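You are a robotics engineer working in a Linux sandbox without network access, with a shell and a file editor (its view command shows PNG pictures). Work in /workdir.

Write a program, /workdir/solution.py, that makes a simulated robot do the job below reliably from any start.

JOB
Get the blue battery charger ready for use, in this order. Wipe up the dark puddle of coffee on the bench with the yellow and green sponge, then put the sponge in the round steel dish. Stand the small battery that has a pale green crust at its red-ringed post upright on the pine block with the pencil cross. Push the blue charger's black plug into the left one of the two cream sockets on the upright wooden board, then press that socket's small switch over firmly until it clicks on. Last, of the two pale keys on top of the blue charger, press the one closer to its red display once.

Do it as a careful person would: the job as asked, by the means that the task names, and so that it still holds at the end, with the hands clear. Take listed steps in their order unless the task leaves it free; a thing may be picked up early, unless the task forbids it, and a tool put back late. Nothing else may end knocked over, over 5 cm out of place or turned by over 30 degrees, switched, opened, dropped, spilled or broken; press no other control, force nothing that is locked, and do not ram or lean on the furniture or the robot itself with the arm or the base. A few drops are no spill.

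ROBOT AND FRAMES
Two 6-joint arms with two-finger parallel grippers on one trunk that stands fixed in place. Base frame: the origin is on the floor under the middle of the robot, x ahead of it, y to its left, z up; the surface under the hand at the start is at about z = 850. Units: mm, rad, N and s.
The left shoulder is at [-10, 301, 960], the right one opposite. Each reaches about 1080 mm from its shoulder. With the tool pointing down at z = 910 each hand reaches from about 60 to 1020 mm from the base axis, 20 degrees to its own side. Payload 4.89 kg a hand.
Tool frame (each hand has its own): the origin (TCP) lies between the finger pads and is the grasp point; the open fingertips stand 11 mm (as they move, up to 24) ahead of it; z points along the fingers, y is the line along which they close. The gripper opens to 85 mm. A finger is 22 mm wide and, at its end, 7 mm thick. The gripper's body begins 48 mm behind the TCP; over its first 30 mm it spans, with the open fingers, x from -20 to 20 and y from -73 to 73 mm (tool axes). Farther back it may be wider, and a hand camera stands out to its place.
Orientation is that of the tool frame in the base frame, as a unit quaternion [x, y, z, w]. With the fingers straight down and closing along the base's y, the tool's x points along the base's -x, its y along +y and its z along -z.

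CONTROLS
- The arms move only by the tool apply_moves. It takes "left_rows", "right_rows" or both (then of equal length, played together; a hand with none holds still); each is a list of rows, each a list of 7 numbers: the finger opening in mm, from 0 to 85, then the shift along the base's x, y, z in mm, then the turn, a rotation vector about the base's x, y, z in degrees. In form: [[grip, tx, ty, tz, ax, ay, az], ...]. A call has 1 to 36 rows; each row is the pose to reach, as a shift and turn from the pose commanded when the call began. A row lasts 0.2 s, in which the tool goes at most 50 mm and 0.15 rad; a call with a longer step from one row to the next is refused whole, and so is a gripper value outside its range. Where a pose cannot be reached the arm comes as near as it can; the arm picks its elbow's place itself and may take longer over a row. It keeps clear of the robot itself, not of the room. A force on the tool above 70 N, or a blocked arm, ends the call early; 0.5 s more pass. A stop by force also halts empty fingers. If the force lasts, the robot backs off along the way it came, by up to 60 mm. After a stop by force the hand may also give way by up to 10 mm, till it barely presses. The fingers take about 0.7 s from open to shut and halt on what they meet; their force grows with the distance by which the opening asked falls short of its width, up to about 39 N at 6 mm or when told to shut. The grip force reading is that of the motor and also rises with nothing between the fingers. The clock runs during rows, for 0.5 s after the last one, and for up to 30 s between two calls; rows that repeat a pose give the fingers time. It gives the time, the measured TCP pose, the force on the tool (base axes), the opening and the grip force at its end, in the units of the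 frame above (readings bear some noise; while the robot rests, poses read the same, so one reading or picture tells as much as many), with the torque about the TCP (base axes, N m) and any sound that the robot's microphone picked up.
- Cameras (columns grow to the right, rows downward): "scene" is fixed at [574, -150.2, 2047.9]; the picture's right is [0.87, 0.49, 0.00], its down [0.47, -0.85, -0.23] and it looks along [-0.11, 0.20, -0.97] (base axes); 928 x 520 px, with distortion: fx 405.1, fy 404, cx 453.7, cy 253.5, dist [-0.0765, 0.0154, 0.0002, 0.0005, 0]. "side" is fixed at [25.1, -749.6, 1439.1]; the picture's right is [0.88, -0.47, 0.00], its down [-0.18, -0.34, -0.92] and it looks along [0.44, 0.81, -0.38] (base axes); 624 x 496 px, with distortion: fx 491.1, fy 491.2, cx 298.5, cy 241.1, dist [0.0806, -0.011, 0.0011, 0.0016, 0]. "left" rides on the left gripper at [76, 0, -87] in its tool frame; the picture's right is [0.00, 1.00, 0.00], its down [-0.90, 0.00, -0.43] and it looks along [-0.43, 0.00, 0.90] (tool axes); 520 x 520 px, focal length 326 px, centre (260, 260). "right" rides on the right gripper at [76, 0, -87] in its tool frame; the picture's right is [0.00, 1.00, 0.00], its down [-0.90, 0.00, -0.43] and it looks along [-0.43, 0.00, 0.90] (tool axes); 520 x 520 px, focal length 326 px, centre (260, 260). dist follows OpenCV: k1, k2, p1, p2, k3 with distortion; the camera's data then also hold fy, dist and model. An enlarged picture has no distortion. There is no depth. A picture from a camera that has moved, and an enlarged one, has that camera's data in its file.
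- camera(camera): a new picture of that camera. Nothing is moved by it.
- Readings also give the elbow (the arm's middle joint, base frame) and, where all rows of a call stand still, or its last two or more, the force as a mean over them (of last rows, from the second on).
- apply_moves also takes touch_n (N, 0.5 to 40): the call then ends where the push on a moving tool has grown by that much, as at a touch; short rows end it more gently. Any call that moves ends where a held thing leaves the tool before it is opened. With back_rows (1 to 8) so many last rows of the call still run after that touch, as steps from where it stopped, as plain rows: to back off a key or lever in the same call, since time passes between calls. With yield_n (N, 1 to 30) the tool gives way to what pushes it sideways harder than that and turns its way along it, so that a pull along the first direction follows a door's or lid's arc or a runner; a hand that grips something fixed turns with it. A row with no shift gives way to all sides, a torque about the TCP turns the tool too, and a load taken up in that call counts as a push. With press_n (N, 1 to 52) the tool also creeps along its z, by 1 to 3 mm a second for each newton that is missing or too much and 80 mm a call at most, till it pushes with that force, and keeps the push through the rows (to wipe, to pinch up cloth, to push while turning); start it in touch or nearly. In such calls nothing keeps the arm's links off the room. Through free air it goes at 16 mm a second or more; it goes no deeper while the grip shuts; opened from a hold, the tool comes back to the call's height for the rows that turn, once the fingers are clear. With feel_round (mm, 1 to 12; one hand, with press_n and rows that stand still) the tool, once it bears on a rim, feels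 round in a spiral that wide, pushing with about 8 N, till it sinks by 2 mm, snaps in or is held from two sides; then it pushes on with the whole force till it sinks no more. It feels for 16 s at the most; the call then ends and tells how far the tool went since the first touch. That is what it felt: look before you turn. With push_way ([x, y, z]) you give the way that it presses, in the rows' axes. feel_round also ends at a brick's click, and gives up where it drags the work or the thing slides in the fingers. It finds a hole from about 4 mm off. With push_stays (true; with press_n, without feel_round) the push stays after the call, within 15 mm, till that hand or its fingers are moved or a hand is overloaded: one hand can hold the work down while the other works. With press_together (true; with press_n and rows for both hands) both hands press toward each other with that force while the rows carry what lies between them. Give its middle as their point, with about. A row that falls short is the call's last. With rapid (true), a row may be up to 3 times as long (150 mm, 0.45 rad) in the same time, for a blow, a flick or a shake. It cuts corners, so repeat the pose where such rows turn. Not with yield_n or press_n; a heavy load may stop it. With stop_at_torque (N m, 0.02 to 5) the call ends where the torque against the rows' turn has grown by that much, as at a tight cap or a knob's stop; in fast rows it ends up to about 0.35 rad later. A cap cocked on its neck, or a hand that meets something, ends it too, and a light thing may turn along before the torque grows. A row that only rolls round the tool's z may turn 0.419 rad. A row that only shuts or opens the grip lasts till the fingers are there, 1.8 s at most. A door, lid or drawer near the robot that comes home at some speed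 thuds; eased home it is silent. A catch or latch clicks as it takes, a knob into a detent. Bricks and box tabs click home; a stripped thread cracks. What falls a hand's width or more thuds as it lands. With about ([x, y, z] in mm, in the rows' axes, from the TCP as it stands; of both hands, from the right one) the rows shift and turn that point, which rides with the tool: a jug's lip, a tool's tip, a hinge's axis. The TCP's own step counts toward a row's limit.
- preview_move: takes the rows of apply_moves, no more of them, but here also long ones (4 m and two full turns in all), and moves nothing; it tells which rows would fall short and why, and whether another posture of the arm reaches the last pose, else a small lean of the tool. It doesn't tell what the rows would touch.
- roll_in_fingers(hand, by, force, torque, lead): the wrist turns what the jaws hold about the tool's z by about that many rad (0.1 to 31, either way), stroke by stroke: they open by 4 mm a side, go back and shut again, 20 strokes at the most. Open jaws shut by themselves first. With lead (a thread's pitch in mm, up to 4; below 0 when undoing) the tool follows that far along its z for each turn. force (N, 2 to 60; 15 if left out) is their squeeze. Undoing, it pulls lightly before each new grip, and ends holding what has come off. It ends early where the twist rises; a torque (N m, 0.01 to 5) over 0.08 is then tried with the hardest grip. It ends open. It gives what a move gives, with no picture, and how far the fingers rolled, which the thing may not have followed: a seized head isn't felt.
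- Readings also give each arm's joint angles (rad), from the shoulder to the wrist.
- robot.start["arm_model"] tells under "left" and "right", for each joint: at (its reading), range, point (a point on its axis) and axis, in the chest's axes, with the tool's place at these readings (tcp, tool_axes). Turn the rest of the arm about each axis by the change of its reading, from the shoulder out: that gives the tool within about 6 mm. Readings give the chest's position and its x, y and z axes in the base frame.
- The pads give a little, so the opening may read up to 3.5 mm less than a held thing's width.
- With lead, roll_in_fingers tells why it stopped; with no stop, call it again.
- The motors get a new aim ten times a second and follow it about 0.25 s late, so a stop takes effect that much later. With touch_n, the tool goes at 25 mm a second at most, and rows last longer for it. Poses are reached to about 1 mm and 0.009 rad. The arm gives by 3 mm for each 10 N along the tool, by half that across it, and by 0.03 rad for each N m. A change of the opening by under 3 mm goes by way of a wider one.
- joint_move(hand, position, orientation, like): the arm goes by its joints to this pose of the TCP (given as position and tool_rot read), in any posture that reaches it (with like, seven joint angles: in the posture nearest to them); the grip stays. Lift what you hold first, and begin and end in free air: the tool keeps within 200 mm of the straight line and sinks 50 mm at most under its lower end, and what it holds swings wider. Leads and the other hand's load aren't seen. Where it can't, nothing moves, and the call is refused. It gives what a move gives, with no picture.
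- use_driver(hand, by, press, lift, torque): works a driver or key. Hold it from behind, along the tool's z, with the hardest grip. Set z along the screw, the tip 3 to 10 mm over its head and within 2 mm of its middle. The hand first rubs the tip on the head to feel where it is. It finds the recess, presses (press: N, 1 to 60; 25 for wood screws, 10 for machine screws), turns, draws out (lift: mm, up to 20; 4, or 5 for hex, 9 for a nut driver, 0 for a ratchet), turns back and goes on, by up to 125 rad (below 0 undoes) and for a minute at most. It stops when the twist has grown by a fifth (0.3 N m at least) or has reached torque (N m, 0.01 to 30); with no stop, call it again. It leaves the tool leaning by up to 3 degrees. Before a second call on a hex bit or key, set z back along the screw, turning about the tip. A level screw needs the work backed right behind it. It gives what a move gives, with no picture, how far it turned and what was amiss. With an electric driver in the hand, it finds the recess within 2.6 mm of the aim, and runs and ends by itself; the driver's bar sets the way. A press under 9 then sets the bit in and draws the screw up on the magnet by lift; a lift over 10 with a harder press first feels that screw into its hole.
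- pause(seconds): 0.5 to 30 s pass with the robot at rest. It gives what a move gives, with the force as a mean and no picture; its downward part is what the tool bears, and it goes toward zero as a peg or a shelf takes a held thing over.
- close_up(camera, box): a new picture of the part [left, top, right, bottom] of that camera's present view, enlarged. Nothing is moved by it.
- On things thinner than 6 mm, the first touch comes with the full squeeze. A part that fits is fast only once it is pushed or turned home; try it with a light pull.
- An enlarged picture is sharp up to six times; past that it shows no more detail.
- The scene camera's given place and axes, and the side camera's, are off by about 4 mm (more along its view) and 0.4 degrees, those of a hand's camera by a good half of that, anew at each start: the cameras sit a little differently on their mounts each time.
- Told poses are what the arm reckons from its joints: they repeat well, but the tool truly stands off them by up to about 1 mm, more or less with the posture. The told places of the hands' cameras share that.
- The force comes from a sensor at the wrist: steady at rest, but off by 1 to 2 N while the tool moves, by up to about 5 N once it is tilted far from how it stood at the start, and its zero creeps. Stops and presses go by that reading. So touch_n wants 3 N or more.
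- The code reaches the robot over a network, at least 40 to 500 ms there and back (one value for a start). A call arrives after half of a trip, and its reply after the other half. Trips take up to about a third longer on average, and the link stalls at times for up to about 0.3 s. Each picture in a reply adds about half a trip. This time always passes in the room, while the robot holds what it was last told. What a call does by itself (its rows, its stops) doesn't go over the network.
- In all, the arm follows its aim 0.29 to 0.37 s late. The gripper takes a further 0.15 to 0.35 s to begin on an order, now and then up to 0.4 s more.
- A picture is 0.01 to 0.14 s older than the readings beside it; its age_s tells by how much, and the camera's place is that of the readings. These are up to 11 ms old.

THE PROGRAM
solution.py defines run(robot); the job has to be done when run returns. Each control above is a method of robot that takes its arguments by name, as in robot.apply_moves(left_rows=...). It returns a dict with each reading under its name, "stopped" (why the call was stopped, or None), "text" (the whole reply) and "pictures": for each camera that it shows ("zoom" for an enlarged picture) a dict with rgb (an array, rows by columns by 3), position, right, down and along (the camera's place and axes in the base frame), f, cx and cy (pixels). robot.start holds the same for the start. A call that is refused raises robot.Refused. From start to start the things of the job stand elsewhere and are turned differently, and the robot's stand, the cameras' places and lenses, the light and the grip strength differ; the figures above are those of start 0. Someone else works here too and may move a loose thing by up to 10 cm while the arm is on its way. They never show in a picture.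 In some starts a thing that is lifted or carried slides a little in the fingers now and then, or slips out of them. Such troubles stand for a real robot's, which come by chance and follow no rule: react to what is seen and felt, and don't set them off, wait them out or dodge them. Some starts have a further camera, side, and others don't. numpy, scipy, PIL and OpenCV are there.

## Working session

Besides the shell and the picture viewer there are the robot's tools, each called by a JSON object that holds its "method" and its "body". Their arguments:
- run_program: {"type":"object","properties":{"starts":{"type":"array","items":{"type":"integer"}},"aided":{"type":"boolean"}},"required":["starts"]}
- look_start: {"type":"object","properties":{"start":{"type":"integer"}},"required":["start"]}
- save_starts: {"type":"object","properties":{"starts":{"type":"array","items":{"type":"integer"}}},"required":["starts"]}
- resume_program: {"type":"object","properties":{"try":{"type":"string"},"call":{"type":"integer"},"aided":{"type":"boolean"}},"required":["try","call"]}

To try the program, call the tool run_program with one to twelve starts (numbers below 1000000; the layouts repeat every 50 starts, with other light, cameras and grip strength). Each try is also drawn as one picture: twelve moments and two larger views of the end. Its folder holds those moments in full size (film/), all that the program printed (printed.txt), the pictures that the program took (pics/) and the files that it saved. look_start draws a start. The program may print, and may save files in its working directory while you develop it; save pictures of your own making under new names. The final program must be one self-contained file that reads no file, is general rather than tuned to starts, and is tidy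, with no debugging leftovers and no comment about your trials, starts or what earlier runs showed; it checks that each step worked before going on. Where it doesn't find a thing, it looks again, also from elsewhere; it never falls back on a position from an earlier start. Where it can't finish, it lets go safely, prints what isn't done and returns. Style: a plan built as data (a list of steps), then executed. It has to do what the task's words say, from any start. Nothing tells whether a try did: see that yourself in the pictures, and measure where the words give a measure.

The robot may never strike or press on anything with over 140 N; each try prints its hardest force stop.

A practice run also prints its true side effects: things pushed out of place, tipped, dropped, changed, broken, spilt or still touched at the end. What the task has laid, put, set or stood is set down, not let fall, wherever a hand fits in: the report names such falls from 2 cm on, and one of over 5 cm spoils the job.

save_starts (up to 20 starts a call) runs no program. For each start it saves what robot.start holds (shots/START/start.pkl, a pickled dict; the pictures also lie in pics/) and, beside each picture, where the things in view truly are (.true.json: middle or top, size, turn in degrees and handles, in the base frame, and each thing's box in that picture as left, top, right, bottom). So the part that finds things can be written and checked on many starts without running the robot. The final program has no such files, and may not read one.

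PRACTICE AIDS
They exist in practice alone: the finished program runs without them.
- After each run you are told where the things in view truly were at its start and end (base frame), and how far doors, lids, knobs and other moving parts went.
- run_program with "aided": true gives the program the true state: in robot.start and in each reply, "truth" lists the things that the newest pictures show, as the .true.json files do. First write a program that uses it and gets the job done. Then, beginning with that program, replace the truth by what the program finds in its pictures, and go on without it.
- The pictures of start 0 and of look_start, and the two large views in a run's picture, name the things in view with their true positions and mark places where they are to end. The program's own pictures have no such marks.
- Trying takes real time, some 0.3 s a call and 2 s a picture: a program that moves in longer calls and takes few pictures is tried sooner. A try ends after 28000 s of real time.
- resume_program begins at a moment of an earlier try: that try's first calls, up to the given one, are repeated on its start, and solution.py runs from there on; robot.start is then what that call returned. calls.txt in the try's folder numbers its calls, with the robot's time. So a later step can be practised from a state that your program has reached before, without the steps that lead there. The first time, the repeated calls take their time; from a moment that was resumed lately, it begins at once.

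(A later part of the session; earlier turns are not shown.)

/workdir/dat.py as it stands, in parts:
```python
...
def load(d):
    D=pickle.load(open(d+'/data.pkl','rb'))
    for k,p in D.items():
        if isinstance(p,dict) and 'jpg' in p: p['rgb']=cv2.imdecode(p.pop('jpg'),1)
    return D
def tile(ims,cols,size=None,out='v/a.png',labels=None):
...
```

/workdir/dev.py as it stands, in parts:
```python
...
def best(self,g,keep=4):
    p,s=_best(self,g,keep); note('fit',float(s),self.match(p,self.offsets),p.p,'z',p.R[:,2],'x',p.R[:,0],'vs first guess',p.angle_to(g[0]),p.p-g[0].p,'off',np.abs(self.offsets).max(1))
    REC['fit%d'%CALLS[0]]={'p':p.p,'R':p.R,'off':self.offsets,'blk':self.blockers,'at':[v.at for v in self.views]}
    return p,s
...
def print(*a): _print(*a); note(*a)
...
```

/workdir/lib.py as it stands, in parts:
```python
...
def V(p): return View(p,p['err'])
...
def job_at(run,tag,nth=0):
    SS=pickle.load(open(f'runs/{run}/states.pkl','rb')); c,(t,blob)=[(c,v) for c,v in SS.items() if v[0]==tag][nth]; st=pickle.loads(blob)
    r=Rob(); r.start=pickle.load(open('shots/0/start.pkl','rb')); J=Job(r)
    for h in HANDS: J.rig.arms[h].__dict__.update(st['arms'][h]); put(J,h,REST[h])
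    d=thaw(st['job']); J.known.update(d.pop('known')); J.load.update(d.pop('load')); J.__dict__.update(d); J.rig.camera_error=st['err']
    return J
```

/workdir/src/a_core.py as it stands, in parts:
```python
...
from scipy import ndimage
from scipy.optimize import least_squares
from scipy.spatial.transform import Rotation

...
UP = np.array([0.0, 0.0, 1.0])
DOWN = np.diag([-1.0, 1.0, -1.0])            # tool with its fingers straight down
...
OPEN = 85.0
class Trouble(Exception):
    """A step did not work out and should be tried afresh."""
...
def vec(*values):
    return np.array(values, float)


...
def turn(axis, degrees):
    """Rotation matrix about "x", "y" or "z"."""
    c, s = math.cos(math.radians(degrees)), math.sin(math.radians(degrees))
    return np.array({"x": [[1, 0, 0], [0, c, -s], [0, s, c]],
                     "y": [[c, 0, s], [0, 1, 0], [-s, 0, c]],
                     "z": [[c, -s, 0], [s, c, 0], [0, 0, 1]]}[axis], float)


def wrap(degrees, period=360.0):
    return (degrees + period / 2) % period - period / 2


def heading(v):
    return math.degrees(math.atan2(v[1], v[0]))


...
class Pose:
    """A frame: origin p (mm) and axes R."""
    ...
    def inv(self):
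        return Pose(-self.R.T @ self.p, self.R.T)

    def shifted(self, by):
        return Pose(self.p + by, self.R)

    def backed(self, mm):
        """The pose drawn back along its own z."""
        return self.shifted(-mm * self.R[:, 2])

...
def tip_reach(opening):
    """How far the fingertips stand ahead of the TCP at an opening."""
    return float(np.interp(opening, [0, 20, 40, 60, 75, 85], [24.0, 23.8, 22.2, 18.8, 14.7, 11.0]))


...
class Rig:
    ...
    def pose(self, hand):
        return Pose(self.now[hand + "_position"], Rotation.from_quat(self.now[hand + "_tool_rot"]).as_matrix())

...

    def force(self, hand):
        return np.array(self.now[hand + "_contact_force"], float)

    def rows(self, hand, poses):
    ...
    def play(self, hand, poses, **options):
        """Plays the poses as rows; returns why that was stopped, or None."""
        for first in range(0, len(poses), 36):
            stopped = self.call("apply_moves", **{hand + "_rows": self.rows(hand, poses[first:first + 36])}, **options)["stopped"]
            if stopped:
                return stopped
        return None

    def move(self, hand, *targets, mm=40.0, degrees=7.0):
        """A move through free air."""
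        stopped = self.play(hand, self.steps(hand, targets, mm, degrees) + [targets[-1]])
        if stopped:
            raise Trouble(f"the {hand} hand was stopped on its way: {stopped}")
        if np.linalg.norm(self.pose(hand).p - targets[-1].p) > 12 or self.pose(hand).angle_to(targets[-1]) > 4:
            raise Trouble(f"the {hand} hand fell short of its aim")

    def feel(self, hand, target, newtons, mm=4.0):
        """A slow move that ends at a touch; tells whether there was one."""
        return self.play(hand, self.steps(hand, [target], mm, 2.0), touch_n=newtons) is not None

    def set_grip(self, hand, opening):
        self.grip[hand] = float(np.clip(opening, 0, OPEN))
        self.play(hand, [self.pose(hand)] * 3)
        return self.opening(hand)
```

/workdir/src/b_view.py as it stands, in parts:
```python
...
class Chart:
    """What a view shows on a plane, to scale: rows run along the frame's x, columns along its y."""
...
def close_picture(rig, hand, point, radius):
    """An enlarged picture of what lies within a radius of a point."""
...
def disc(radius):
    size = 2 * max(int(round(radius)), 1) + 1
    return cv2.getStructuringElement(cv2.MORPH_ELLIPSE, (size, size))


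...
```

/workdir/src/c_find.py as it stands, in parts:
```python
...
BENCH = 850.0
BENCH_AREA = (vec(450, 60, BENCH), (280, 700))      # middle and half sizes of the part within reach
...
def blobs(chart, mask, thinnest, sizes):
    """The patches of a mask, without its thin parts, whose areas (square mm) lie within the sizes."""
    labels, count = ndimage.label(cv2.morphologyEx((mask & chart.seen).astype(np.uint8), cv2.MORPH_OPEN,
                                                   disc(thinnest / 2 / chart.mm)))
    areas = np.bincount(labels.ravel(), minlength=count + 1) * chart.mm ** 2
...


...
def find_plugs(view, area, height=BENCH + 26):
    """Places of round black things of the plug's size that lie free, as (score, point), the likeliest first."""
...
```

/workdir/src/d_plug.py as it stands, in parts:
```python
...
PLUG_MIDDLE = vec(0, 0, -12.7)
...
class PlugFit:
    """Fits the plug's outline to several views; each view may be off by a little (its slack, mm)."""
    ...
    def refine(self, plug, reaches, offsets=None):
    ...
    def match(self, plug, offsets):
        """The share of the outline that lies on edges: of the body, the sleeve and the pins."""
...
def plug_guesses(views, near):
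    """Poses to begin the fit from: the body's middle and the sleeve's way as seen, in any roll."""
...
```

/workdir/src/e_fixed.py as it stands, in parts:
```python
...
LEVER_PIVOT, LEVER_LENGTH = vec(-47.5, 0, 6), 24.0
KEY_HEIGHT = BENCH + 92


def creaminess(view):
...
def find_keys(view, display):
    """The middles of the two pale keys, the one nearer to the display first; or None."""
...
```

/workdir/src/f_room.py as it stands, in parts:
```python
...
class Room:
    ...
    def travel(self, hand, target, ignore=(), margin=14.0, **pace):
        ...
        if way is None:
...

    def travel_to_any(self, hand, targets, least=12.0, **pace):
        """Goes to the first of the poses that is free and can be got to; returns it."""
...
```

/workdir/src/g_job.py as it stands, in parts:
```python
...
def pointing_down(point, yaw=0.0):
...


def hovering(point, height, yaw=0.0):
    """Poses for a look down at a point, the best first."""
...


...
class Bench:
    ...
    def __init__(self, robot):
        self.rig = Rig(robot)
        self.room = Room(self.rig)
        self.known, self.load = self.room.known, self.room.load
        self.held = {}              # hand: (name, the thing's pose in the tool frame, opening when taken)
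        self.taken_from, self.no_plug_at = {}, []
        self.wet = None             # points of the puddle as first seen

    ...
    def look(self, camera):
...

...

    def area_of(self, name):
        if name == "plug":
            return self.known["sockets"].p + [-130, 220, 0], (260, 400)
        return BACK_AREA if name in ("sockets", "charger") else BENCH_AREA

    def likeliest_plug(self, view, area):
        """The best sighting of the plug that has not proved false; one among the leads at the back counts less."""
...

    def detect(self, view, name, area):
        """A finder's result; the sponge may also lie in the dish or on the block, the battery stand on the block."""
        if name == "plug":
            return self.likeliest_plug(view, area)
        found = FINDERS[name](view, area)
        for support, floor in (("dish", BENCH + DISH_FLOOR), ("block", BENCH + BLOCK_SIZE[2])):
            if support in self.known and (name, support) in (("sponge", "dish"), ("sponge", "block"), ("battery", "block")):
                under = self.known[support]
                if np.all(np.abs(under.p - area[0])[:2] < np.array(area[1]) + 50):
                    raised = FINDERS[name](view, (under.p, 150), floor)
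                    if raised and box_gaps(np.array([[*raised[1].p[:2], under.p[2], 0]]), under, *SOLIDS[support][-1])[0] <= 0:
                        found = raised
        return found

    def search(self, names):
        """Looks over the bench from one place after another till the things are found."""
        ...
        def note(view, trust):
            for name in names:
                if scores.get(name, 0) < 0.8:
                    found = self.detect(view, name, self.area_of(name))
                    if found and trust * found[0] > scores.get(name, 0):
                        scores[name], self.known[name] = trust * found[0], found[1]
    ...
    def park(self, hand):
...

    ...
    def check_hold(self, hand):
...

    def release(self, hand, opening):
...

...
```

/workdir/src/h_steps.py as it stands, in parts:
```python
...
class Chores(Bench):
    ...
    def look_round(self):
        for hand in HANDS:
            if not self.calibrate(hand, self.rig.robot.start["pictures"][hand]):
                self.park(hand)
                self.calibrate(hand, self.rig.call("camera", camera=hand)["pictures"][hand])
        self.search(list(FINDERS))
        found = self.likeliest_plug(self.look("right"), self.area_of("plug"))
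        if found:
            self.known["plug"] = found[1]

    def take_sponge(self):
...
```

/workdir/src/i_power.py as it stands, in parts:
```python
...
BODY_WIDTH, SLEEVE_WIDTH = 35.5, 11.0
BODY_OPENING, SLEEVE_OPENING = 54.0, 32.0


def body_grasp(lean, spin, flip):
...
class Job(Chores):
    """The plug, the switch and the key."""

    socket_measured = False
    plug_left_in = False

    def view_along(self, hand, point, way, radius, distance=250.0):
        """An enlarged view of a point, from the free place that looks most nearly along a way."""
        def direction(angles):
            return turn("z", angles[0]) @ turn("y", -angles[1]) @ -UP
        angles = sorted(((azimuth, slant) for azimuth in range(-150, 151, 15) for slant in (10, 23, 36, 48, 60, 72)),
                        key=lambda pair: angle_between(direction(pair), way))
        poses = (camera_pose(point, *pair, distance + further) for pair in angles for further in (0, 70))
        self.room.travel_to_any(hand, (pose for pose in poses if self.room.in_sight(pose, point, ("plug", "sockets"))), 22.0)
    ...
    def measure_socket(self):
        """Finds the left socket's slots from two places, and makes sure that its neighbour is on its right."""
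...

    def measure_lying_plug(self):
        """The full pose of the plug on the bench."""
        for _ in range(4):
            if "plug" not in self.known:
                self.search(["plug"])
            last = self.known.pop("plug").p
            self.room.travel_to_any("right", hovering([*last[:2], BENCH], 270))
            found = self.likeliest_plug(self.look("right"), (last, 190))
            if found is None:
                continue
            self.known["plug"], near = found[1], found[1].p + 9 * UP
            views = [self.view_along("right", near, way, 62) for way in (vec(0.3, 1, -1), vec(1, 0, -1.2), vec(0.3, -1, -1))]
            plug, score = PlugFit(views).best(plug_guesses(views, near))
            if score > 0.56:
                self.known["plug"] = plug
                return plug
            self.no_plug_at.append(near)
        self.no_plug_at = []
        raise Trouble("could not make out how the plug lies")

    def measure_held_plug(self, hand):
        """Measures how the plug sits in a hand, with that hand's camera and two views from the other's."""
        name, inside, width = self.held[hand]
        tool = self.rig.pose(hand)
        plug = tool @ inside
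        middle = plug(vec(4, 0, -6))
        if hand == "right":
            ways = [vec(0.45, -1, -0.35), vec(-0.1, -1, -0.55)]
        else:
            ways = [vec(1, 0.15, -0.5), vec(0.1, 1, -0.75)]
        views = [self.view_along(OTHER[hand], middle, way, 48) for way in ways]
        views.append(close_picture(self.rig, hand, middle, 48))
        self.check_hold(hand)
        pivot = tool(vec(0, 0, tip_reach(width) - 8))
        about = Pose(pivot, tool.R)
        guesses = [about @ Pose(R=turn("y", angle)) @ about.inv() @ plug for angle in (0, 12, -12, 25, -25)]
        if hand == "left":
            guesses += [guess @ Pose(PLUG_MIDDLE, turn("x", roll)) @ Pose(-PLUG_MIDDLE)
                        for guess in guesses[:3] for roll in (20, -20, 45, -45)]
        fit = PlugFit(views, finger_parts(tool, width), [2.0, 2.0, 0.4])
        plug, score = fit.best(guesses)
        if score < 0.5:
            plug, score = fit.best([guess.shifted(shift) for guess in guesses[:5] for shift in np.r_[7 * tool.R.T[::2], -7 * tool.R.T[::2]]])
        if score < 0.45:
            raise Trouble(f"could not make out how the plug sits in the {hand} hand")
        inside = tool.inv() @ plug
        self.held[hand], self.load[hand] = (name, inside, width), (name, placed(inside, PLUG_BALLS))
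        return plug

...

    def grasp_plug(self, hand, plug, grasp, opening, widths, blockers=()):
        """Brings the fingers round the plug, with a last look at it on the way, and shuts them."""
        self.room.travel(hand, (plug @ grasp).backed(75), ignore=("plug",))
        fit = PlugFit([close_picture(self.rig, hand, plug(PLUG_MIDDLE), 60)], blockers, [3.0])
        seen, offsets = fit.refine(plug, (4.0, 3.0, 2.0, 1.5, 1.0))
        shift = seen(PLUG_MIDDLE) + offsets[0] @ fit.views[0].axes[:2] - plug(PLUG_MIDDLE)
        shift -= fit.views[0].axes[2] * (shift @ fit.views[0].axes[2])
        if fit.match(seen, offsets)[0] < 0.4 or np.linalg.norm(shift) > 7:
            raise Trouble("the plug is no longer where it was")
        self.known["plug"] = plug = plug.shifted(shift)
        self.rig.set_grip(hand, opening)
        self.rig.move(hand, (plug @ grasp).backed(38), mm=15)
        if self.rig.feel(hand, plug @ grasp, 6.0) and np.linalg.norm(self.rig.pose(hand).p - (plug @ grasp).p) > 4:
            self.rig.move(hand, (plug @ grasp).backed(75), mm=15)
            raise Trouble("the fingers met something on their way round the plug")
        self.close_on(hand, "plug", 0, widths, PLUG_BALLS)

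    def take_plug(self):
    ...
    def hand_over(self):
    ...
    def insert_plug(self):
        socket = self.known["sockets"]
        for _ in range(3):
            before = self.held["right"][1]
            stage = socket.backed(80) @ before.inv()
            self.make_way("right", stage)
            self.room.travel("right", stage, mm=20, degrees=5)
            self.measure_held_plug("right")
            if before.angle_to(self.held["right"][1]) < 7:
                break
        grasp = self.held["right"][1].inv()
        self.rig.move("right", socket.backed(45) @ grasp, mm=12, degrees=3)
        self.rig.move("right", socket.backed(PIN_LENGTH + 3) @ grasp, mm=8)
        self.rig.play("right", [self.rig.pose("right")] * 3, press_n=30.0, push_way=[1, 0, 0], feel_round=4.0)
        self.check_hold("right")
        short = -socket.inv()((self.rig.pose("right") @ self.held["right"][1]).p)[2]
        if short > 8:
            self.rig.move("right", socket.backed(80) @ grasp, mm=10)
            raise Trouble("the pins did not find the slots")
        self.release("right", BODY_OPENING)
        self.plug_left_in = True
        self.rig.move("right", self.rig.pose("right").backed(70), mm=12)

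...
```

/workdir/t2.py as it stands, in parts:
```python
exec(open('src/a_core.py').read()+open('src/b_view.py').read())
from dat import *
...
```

```bash
cd /workdir; python3 - <<'E'
import re
def sub(f,a,b,n=1):
    s=open(f).read(); assert s.count(a)>=1,(f,a); open(f,'w').write(s.replace(a,b,n))
sub('src/a_core.py','from scipy.optimize import least_squares\n','')
sub('src/a_core.py','''    def force(self, hand):
        return np.array(self.now[hand + "_contact_force"], float)
''','''    def heard(self, sound):
        """Whether the latest call brought that sound."""
        return sound in str(self.now.get("heard"))
''')
# plug sighting
s=open('src/g_job.py').read()
a=s.index('    def area_of'); b=s.index('    def detect')
s=s[:a]+s[b:]
s=s.replace('''        if name == "plug":
            return self.likeliest_plug(view, area)
''','').replace('self.area_of(name)','BACK_AREA if name in ("sockets", "charger") else BENCH_AREA')
s=s.replace("self.taken_from, self.no_plug_at = {}, []","self.taken_from = {}")
open('src/g_job.py','w').write(s)
sub('src/h_steps.py','''        found = self.likeliest_plug(self.look("right"), self.area_of("plug"))
        if found:
            self.known["plug"] = found[1]
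''','''        for _, point in find_plugs(self.look("right"), (self.known["sockets"].p + [-150, 220, 0], (140, 220)))[:1]:
            self.known["plug"] = Pose(point - 9 * UP, DOWN)
''')
s=open('src/i_power.py').read()
a=s.index('    def measure_lying_plug'); b=s.index('    def measure_held_plug')
s=s[:a]+'''    def measure_lying_plug(self):
        """The full pose of the plug on the bench, looked for before the sockets first and then farther afield."""
        socket, refuted = self.known["sockets"].p, []
        places = [self.known.pop("plug").p] if "plug" in self.known else []
        for place in places + [socket + [x, y, 0] for x, y in PLUG_LOOKOUTS]:
            try:
                self.room.travel_to_any("right", hovering([*place[:2], BENCH], 270))
            except Trouble:
                continue
            sightings = find_plugs(self.look("right"), (place, 190))
            for _, near in sorted(sightings, key=lambda found: found[0] * (-1.0 if found[1][0] < socket[0] else -0.6))[:2]:
                if any(np.linalg.norm(near - other) < 25 for other in refuted):
                    continue
                self.known["plug"] = Pose(near - 9 * UP, DOWN)
                try:
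                    views = [self.view_along("right", near, vec(*way), 62) for way in ((0.3, 1, -1), (1, 0, -1.2), (0.3, -1, -1))]
                    self.known["plug"], score = PlugFit(views).best(plug_guesses(views, near))
                except Trouble:
                    score = 0.0
                if score > 0.56:
                    return self.known["plug"]
                refuted.append(near)
                del self.known["plug"]
        raise Trouble("could not find the plug")

    def plug_shift(self, hand, plug, blockers=()):
        """How far, across the line of sight, the plug shows from where it should be; None if it is not there."""
        fit = PlugFit([close_picture(self.rig, hand, plug(PLUG_MIDDLE), 60)], blockers, [3.0])
        seen, offsets = fit.refine(plug, (4.0, 3.0, 2.0, 1.5, 1.0))
        across = fit.views[0].axes[:2]
        shift = (offsets[0] + across @ (seen(PLUG_MIDDLE) - plug(PLUG_MIDDLE))) @ across
        return shift if fit.match(seen, offsets)[0] > 0.4 else None

'''+s[b:]
a=s.index('        fit = PlugFit([close_picture(self.rig, hand, plug(PLUG_MIDDLE), 60)], blockers, [3.0])',s.index('def grasp_plug')); b=s.index('            raise Trouble("the plug is no longer where it was")')
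s=s[:a]+'''        shift = self.plug_shift(hand, plug, blockers)
        if shift is None or np.linalg.norm(shift) > 7:
'''+s[b:]
s=s.replace('''BODY_OPENING, SLEEVE_OPENING = 54.0, 32.0
''','''BODY_OPENING, SLEEVE_OPENING = 54.0, 32.0
PLUG_LOOKOUTS = ((-120, 210), (-120, 30), (-120, 370), (-280, 120), (-280, 330), (0, 240))      # from the socket
''')
a=s.index('        self.rig.play("right", [self.rig.pose("right")] * 3, press_n=30.0')
s=s[:a]+'''        for newtons in (30.0, 42.0):
            self.rig.play("right", [self.rig.pose("right")] * 3, press_n=newtons, push_way=[1, 0, 0], feel_round=4.0)
            self.plug_home = self.rig.heard("snap")
            self.check_hold("right")
            if self.plug_home:
                break
            if socket.inv()((self.rig.pose("right") @ self.held["right"][1]).p)[2] < -8:
                self.rig.move("right", socket.backed(80) @ grasp, mm=10)
                raise Trouble("the pins did not find the slots")
        self.release("right", BODY_OPENING)
        self.plug_left_in = True
        self.rig.move("right", self.rig.pose("right").backed(70), mm=12)
        self.rig.set_grip("right", OPEN)

    def push_plug_home(self):
        """Presses on the back of the plug with the shut fingers."""
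        back = Pose(self.known["sockets"](vec(-3, 0, -25)), turn("y", -60) @ DOWN).backed(tip_reach(0))
        self.room.travel("right", back.shifted([-45, 0, 0]))
        self.rig.set_grip("right", 0)
        self.rig.move("right", back.shifted([-22, 0, 0]), mm=10)
        touched = self.rig.feel("right", back.shifted([14, 0, 0]), 32.0, mm=2.0)
        self.rig.move("right", back.shifted([-45, 0, 0]), mm=15)
        self.rig.set_grip("right", OPEN)
        return touched

    def plug_in(self):
        if not self.socket_measured:
            self.measure_socket()
        if not self.held and not self.plug_left_in:
            self.take_plug()
        if "left" in self.held:
            if "right" not in self.held:
                self.hand_over()
            self.release("left", SLEEVE_OPENING)
            self.rig.move("left", self.rig.pose("left").backed(90), mm=15)
            self.rig.set_grip("left", OPEN)
            self.park("left")
        if "right" in self.held:
            self.insert_plug()
        if not self.plug_home and not self.push_plug_home():
            self.plug_left_in = False
            raise Trouble("the plug did not stay in the socket")
        shift = self.plug_shift("right", self.known["sockets"])
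        if not self.plug_home and (shift is None or np.linalg.norm(shift) > 4):
            raise Trouble("the plug is not home")

    def read_charger(self):
        """The two keys and the lit marks of the display, from a close look with the left hand."""
        for count in range(6):
            if count == 3:
                self.search(["charger"])
            display = self.known["charger"].p
            self.room.travel_to_any("left", hovering(display + [10, -30, 0], 130 + 30 * (count % 3), (0, 50, -50)[count % 3]))
            view = close_picture(self.rig, "left", display, 120)
            keys, marks = find_keys(view, display), display_marks(view, display)
            if keys is not None and marks is not None:
                return keys, marks
        raise Trouble("could not make out the charger's keys and display")

    def switch_on(self):
        socket = self.known["sockets"]

        def tips_at(across, back=0.0):
            return Pose(socket(LEVER_PIVOT + [9, across, -19]), turn("y", -25) @ DOWN).backed(tip_reach(0) + back)
        self.park("left")
        self.room.travel("right", tips_at(30, 70))
        self.rig.set_grip("right", 0)
        self.rig.move("right", tips_at(30), mm=12)
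        self.rig.feel("right", tips_at(-6), 25.0, mm=3.0)
        self.rig.move("right", tips_at(22), mm=10)
        self.rig.move("right", tips_at(22, 70), mm=20)
        self.rig.set_grip("right", OPEN)
        self.park("right")
        self.keys, self.first_shown = self.read_charger()
        if self.first_shown.sum() * MARK_MM ** 2 < 25:
            self.park("left")
            self.push_plug_home()
            raise Trouble("the charger's display stays dark")

    def press_key(self):
        """Presses the key, unless a press has already been heard or has changed the display."""
        if not self.key_pressed and self.key_tried:
            self.keys, shown = self.read_charger()
            self.key_pressed = marks_differ(shown, self.first_shown)
        if self.key_pressed:
            return
        near, far = self.keys
        top = pointing_down(near, wrap(heading(near - far) - 90, 180)).backed(tip_reach(0))
        self.room.travel("left", top.backed(60))
        self.rig.set_grip("left", 0)
        self.rig.move("left", top.backed(9), mm=12)
        poses = [top.backed(back) for back in np.arange(7.5, -9, -1.5)] + [top.backed(0), top.backed(12), top.backed(25)]
        self.rig.play("left", poses, touch_n=7.0 + 4 * self.key_tried, back_rows=3)
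        self.key_tried, self.key_pressed = self.key_tried + 1, self.rig.heard("click")
        self.rig.move("left", top.backed(90), mm=25)
        self.rig.set_grip("left", OPEN)
        if not marks_differ(self.read_charger()[1], self.first_shown) and not self.key_pressed:
            raise Trouble("the key did not click and the display is unchanged")
'''
s=s.replace('''    socket_measured = False
    plug_left_in = False
''','''    socket_measured = plug_left_in = plug_home = key_pressed = False
    keys = first_shown = None
    key_tried = 0
''')
open('src/i_power.py','w').write(s)
sub('src/e_fixed.py','KEY_HEIGHT = BENCH + 92\n','KEY_HEIGHT = BENCH + 92\nMARK_MM = 0.4\n')
open('src/e_fixed.py','a').write('''

def display_marks(view, display):
    """The pale marks on the red display as a mask round its middle, empty while it is dark; None if it is not seen."""
    chart = Chart(view, Pose([*display[:2], KEY_HEIGHT]), 50, MARK_MM)
    red, green, _ = np.moveaxis(chart.rgb + 4, -1, 0)
    glowing = cv2.morphologyEx((red > 2.3 * green).astype(np.uint8), cv2.MORPH_CLOSE, disc(5 / MARK_MM))
    panels = blobs(chart, glowing > 0, 13, (500, 1500))
    if len(panels) != 1:
        return None
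    marks = ndimage.binary_erosion(panels[0], iterations=3) & (green > 0.55 * red)
    return ndimage.shift(marks, np.array(marks.shape) / 2 - np.argwhere(panels[0]).mean(0), order=0)


def marks_differ(a, b):
    """Whether either mask has a stroke that the other lacks."""
    return max((one & (ndimage.distance_transform_edt(~other) * MARK_MM > 1.1)).sum()
               for one, other in ((a, b), (b, a))) * MARK_MM ** 2 > 3
''')
E
cat > /tmp/t.py <<E
exec(open('lib.py').read())
D=load('runs/008_start3'); J=job_at('008_start3','press_key'); d=J.known['charger'].p
a,b=[display_marks(V(D[k]),d) for k in (106,113)]
print(a.sum()*.16,b.sum()*.16,marks_differ(a,b),[ (one & (ndimage.distance_transform_edt(~other) * MARK_MM > 1.1)).sum()*.16 for one,other in((a,b),(b,a))], find_keys(V(D[106]),d),find_keys(V(D[113]),d))
tile([a*255,b*255,np.dstack([a,b,b])*255],3,300)
E
python3 /tmp/t.py; grep -n "force(" src/*; ./build.sh dev.py
```

```text
224.16 246.88 True [np.float64(5.6000000000000005), np.float64(25.76)] (array([783.10436276, 324.58209092, 942.        ]), array([765.8479494 , 303.94032515, 942.        ])) (array([782.87830839, 324.14642019, 942.        ]), array([765.43158409, 303.58303186, 942.        ]))
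2034 solution.py
```

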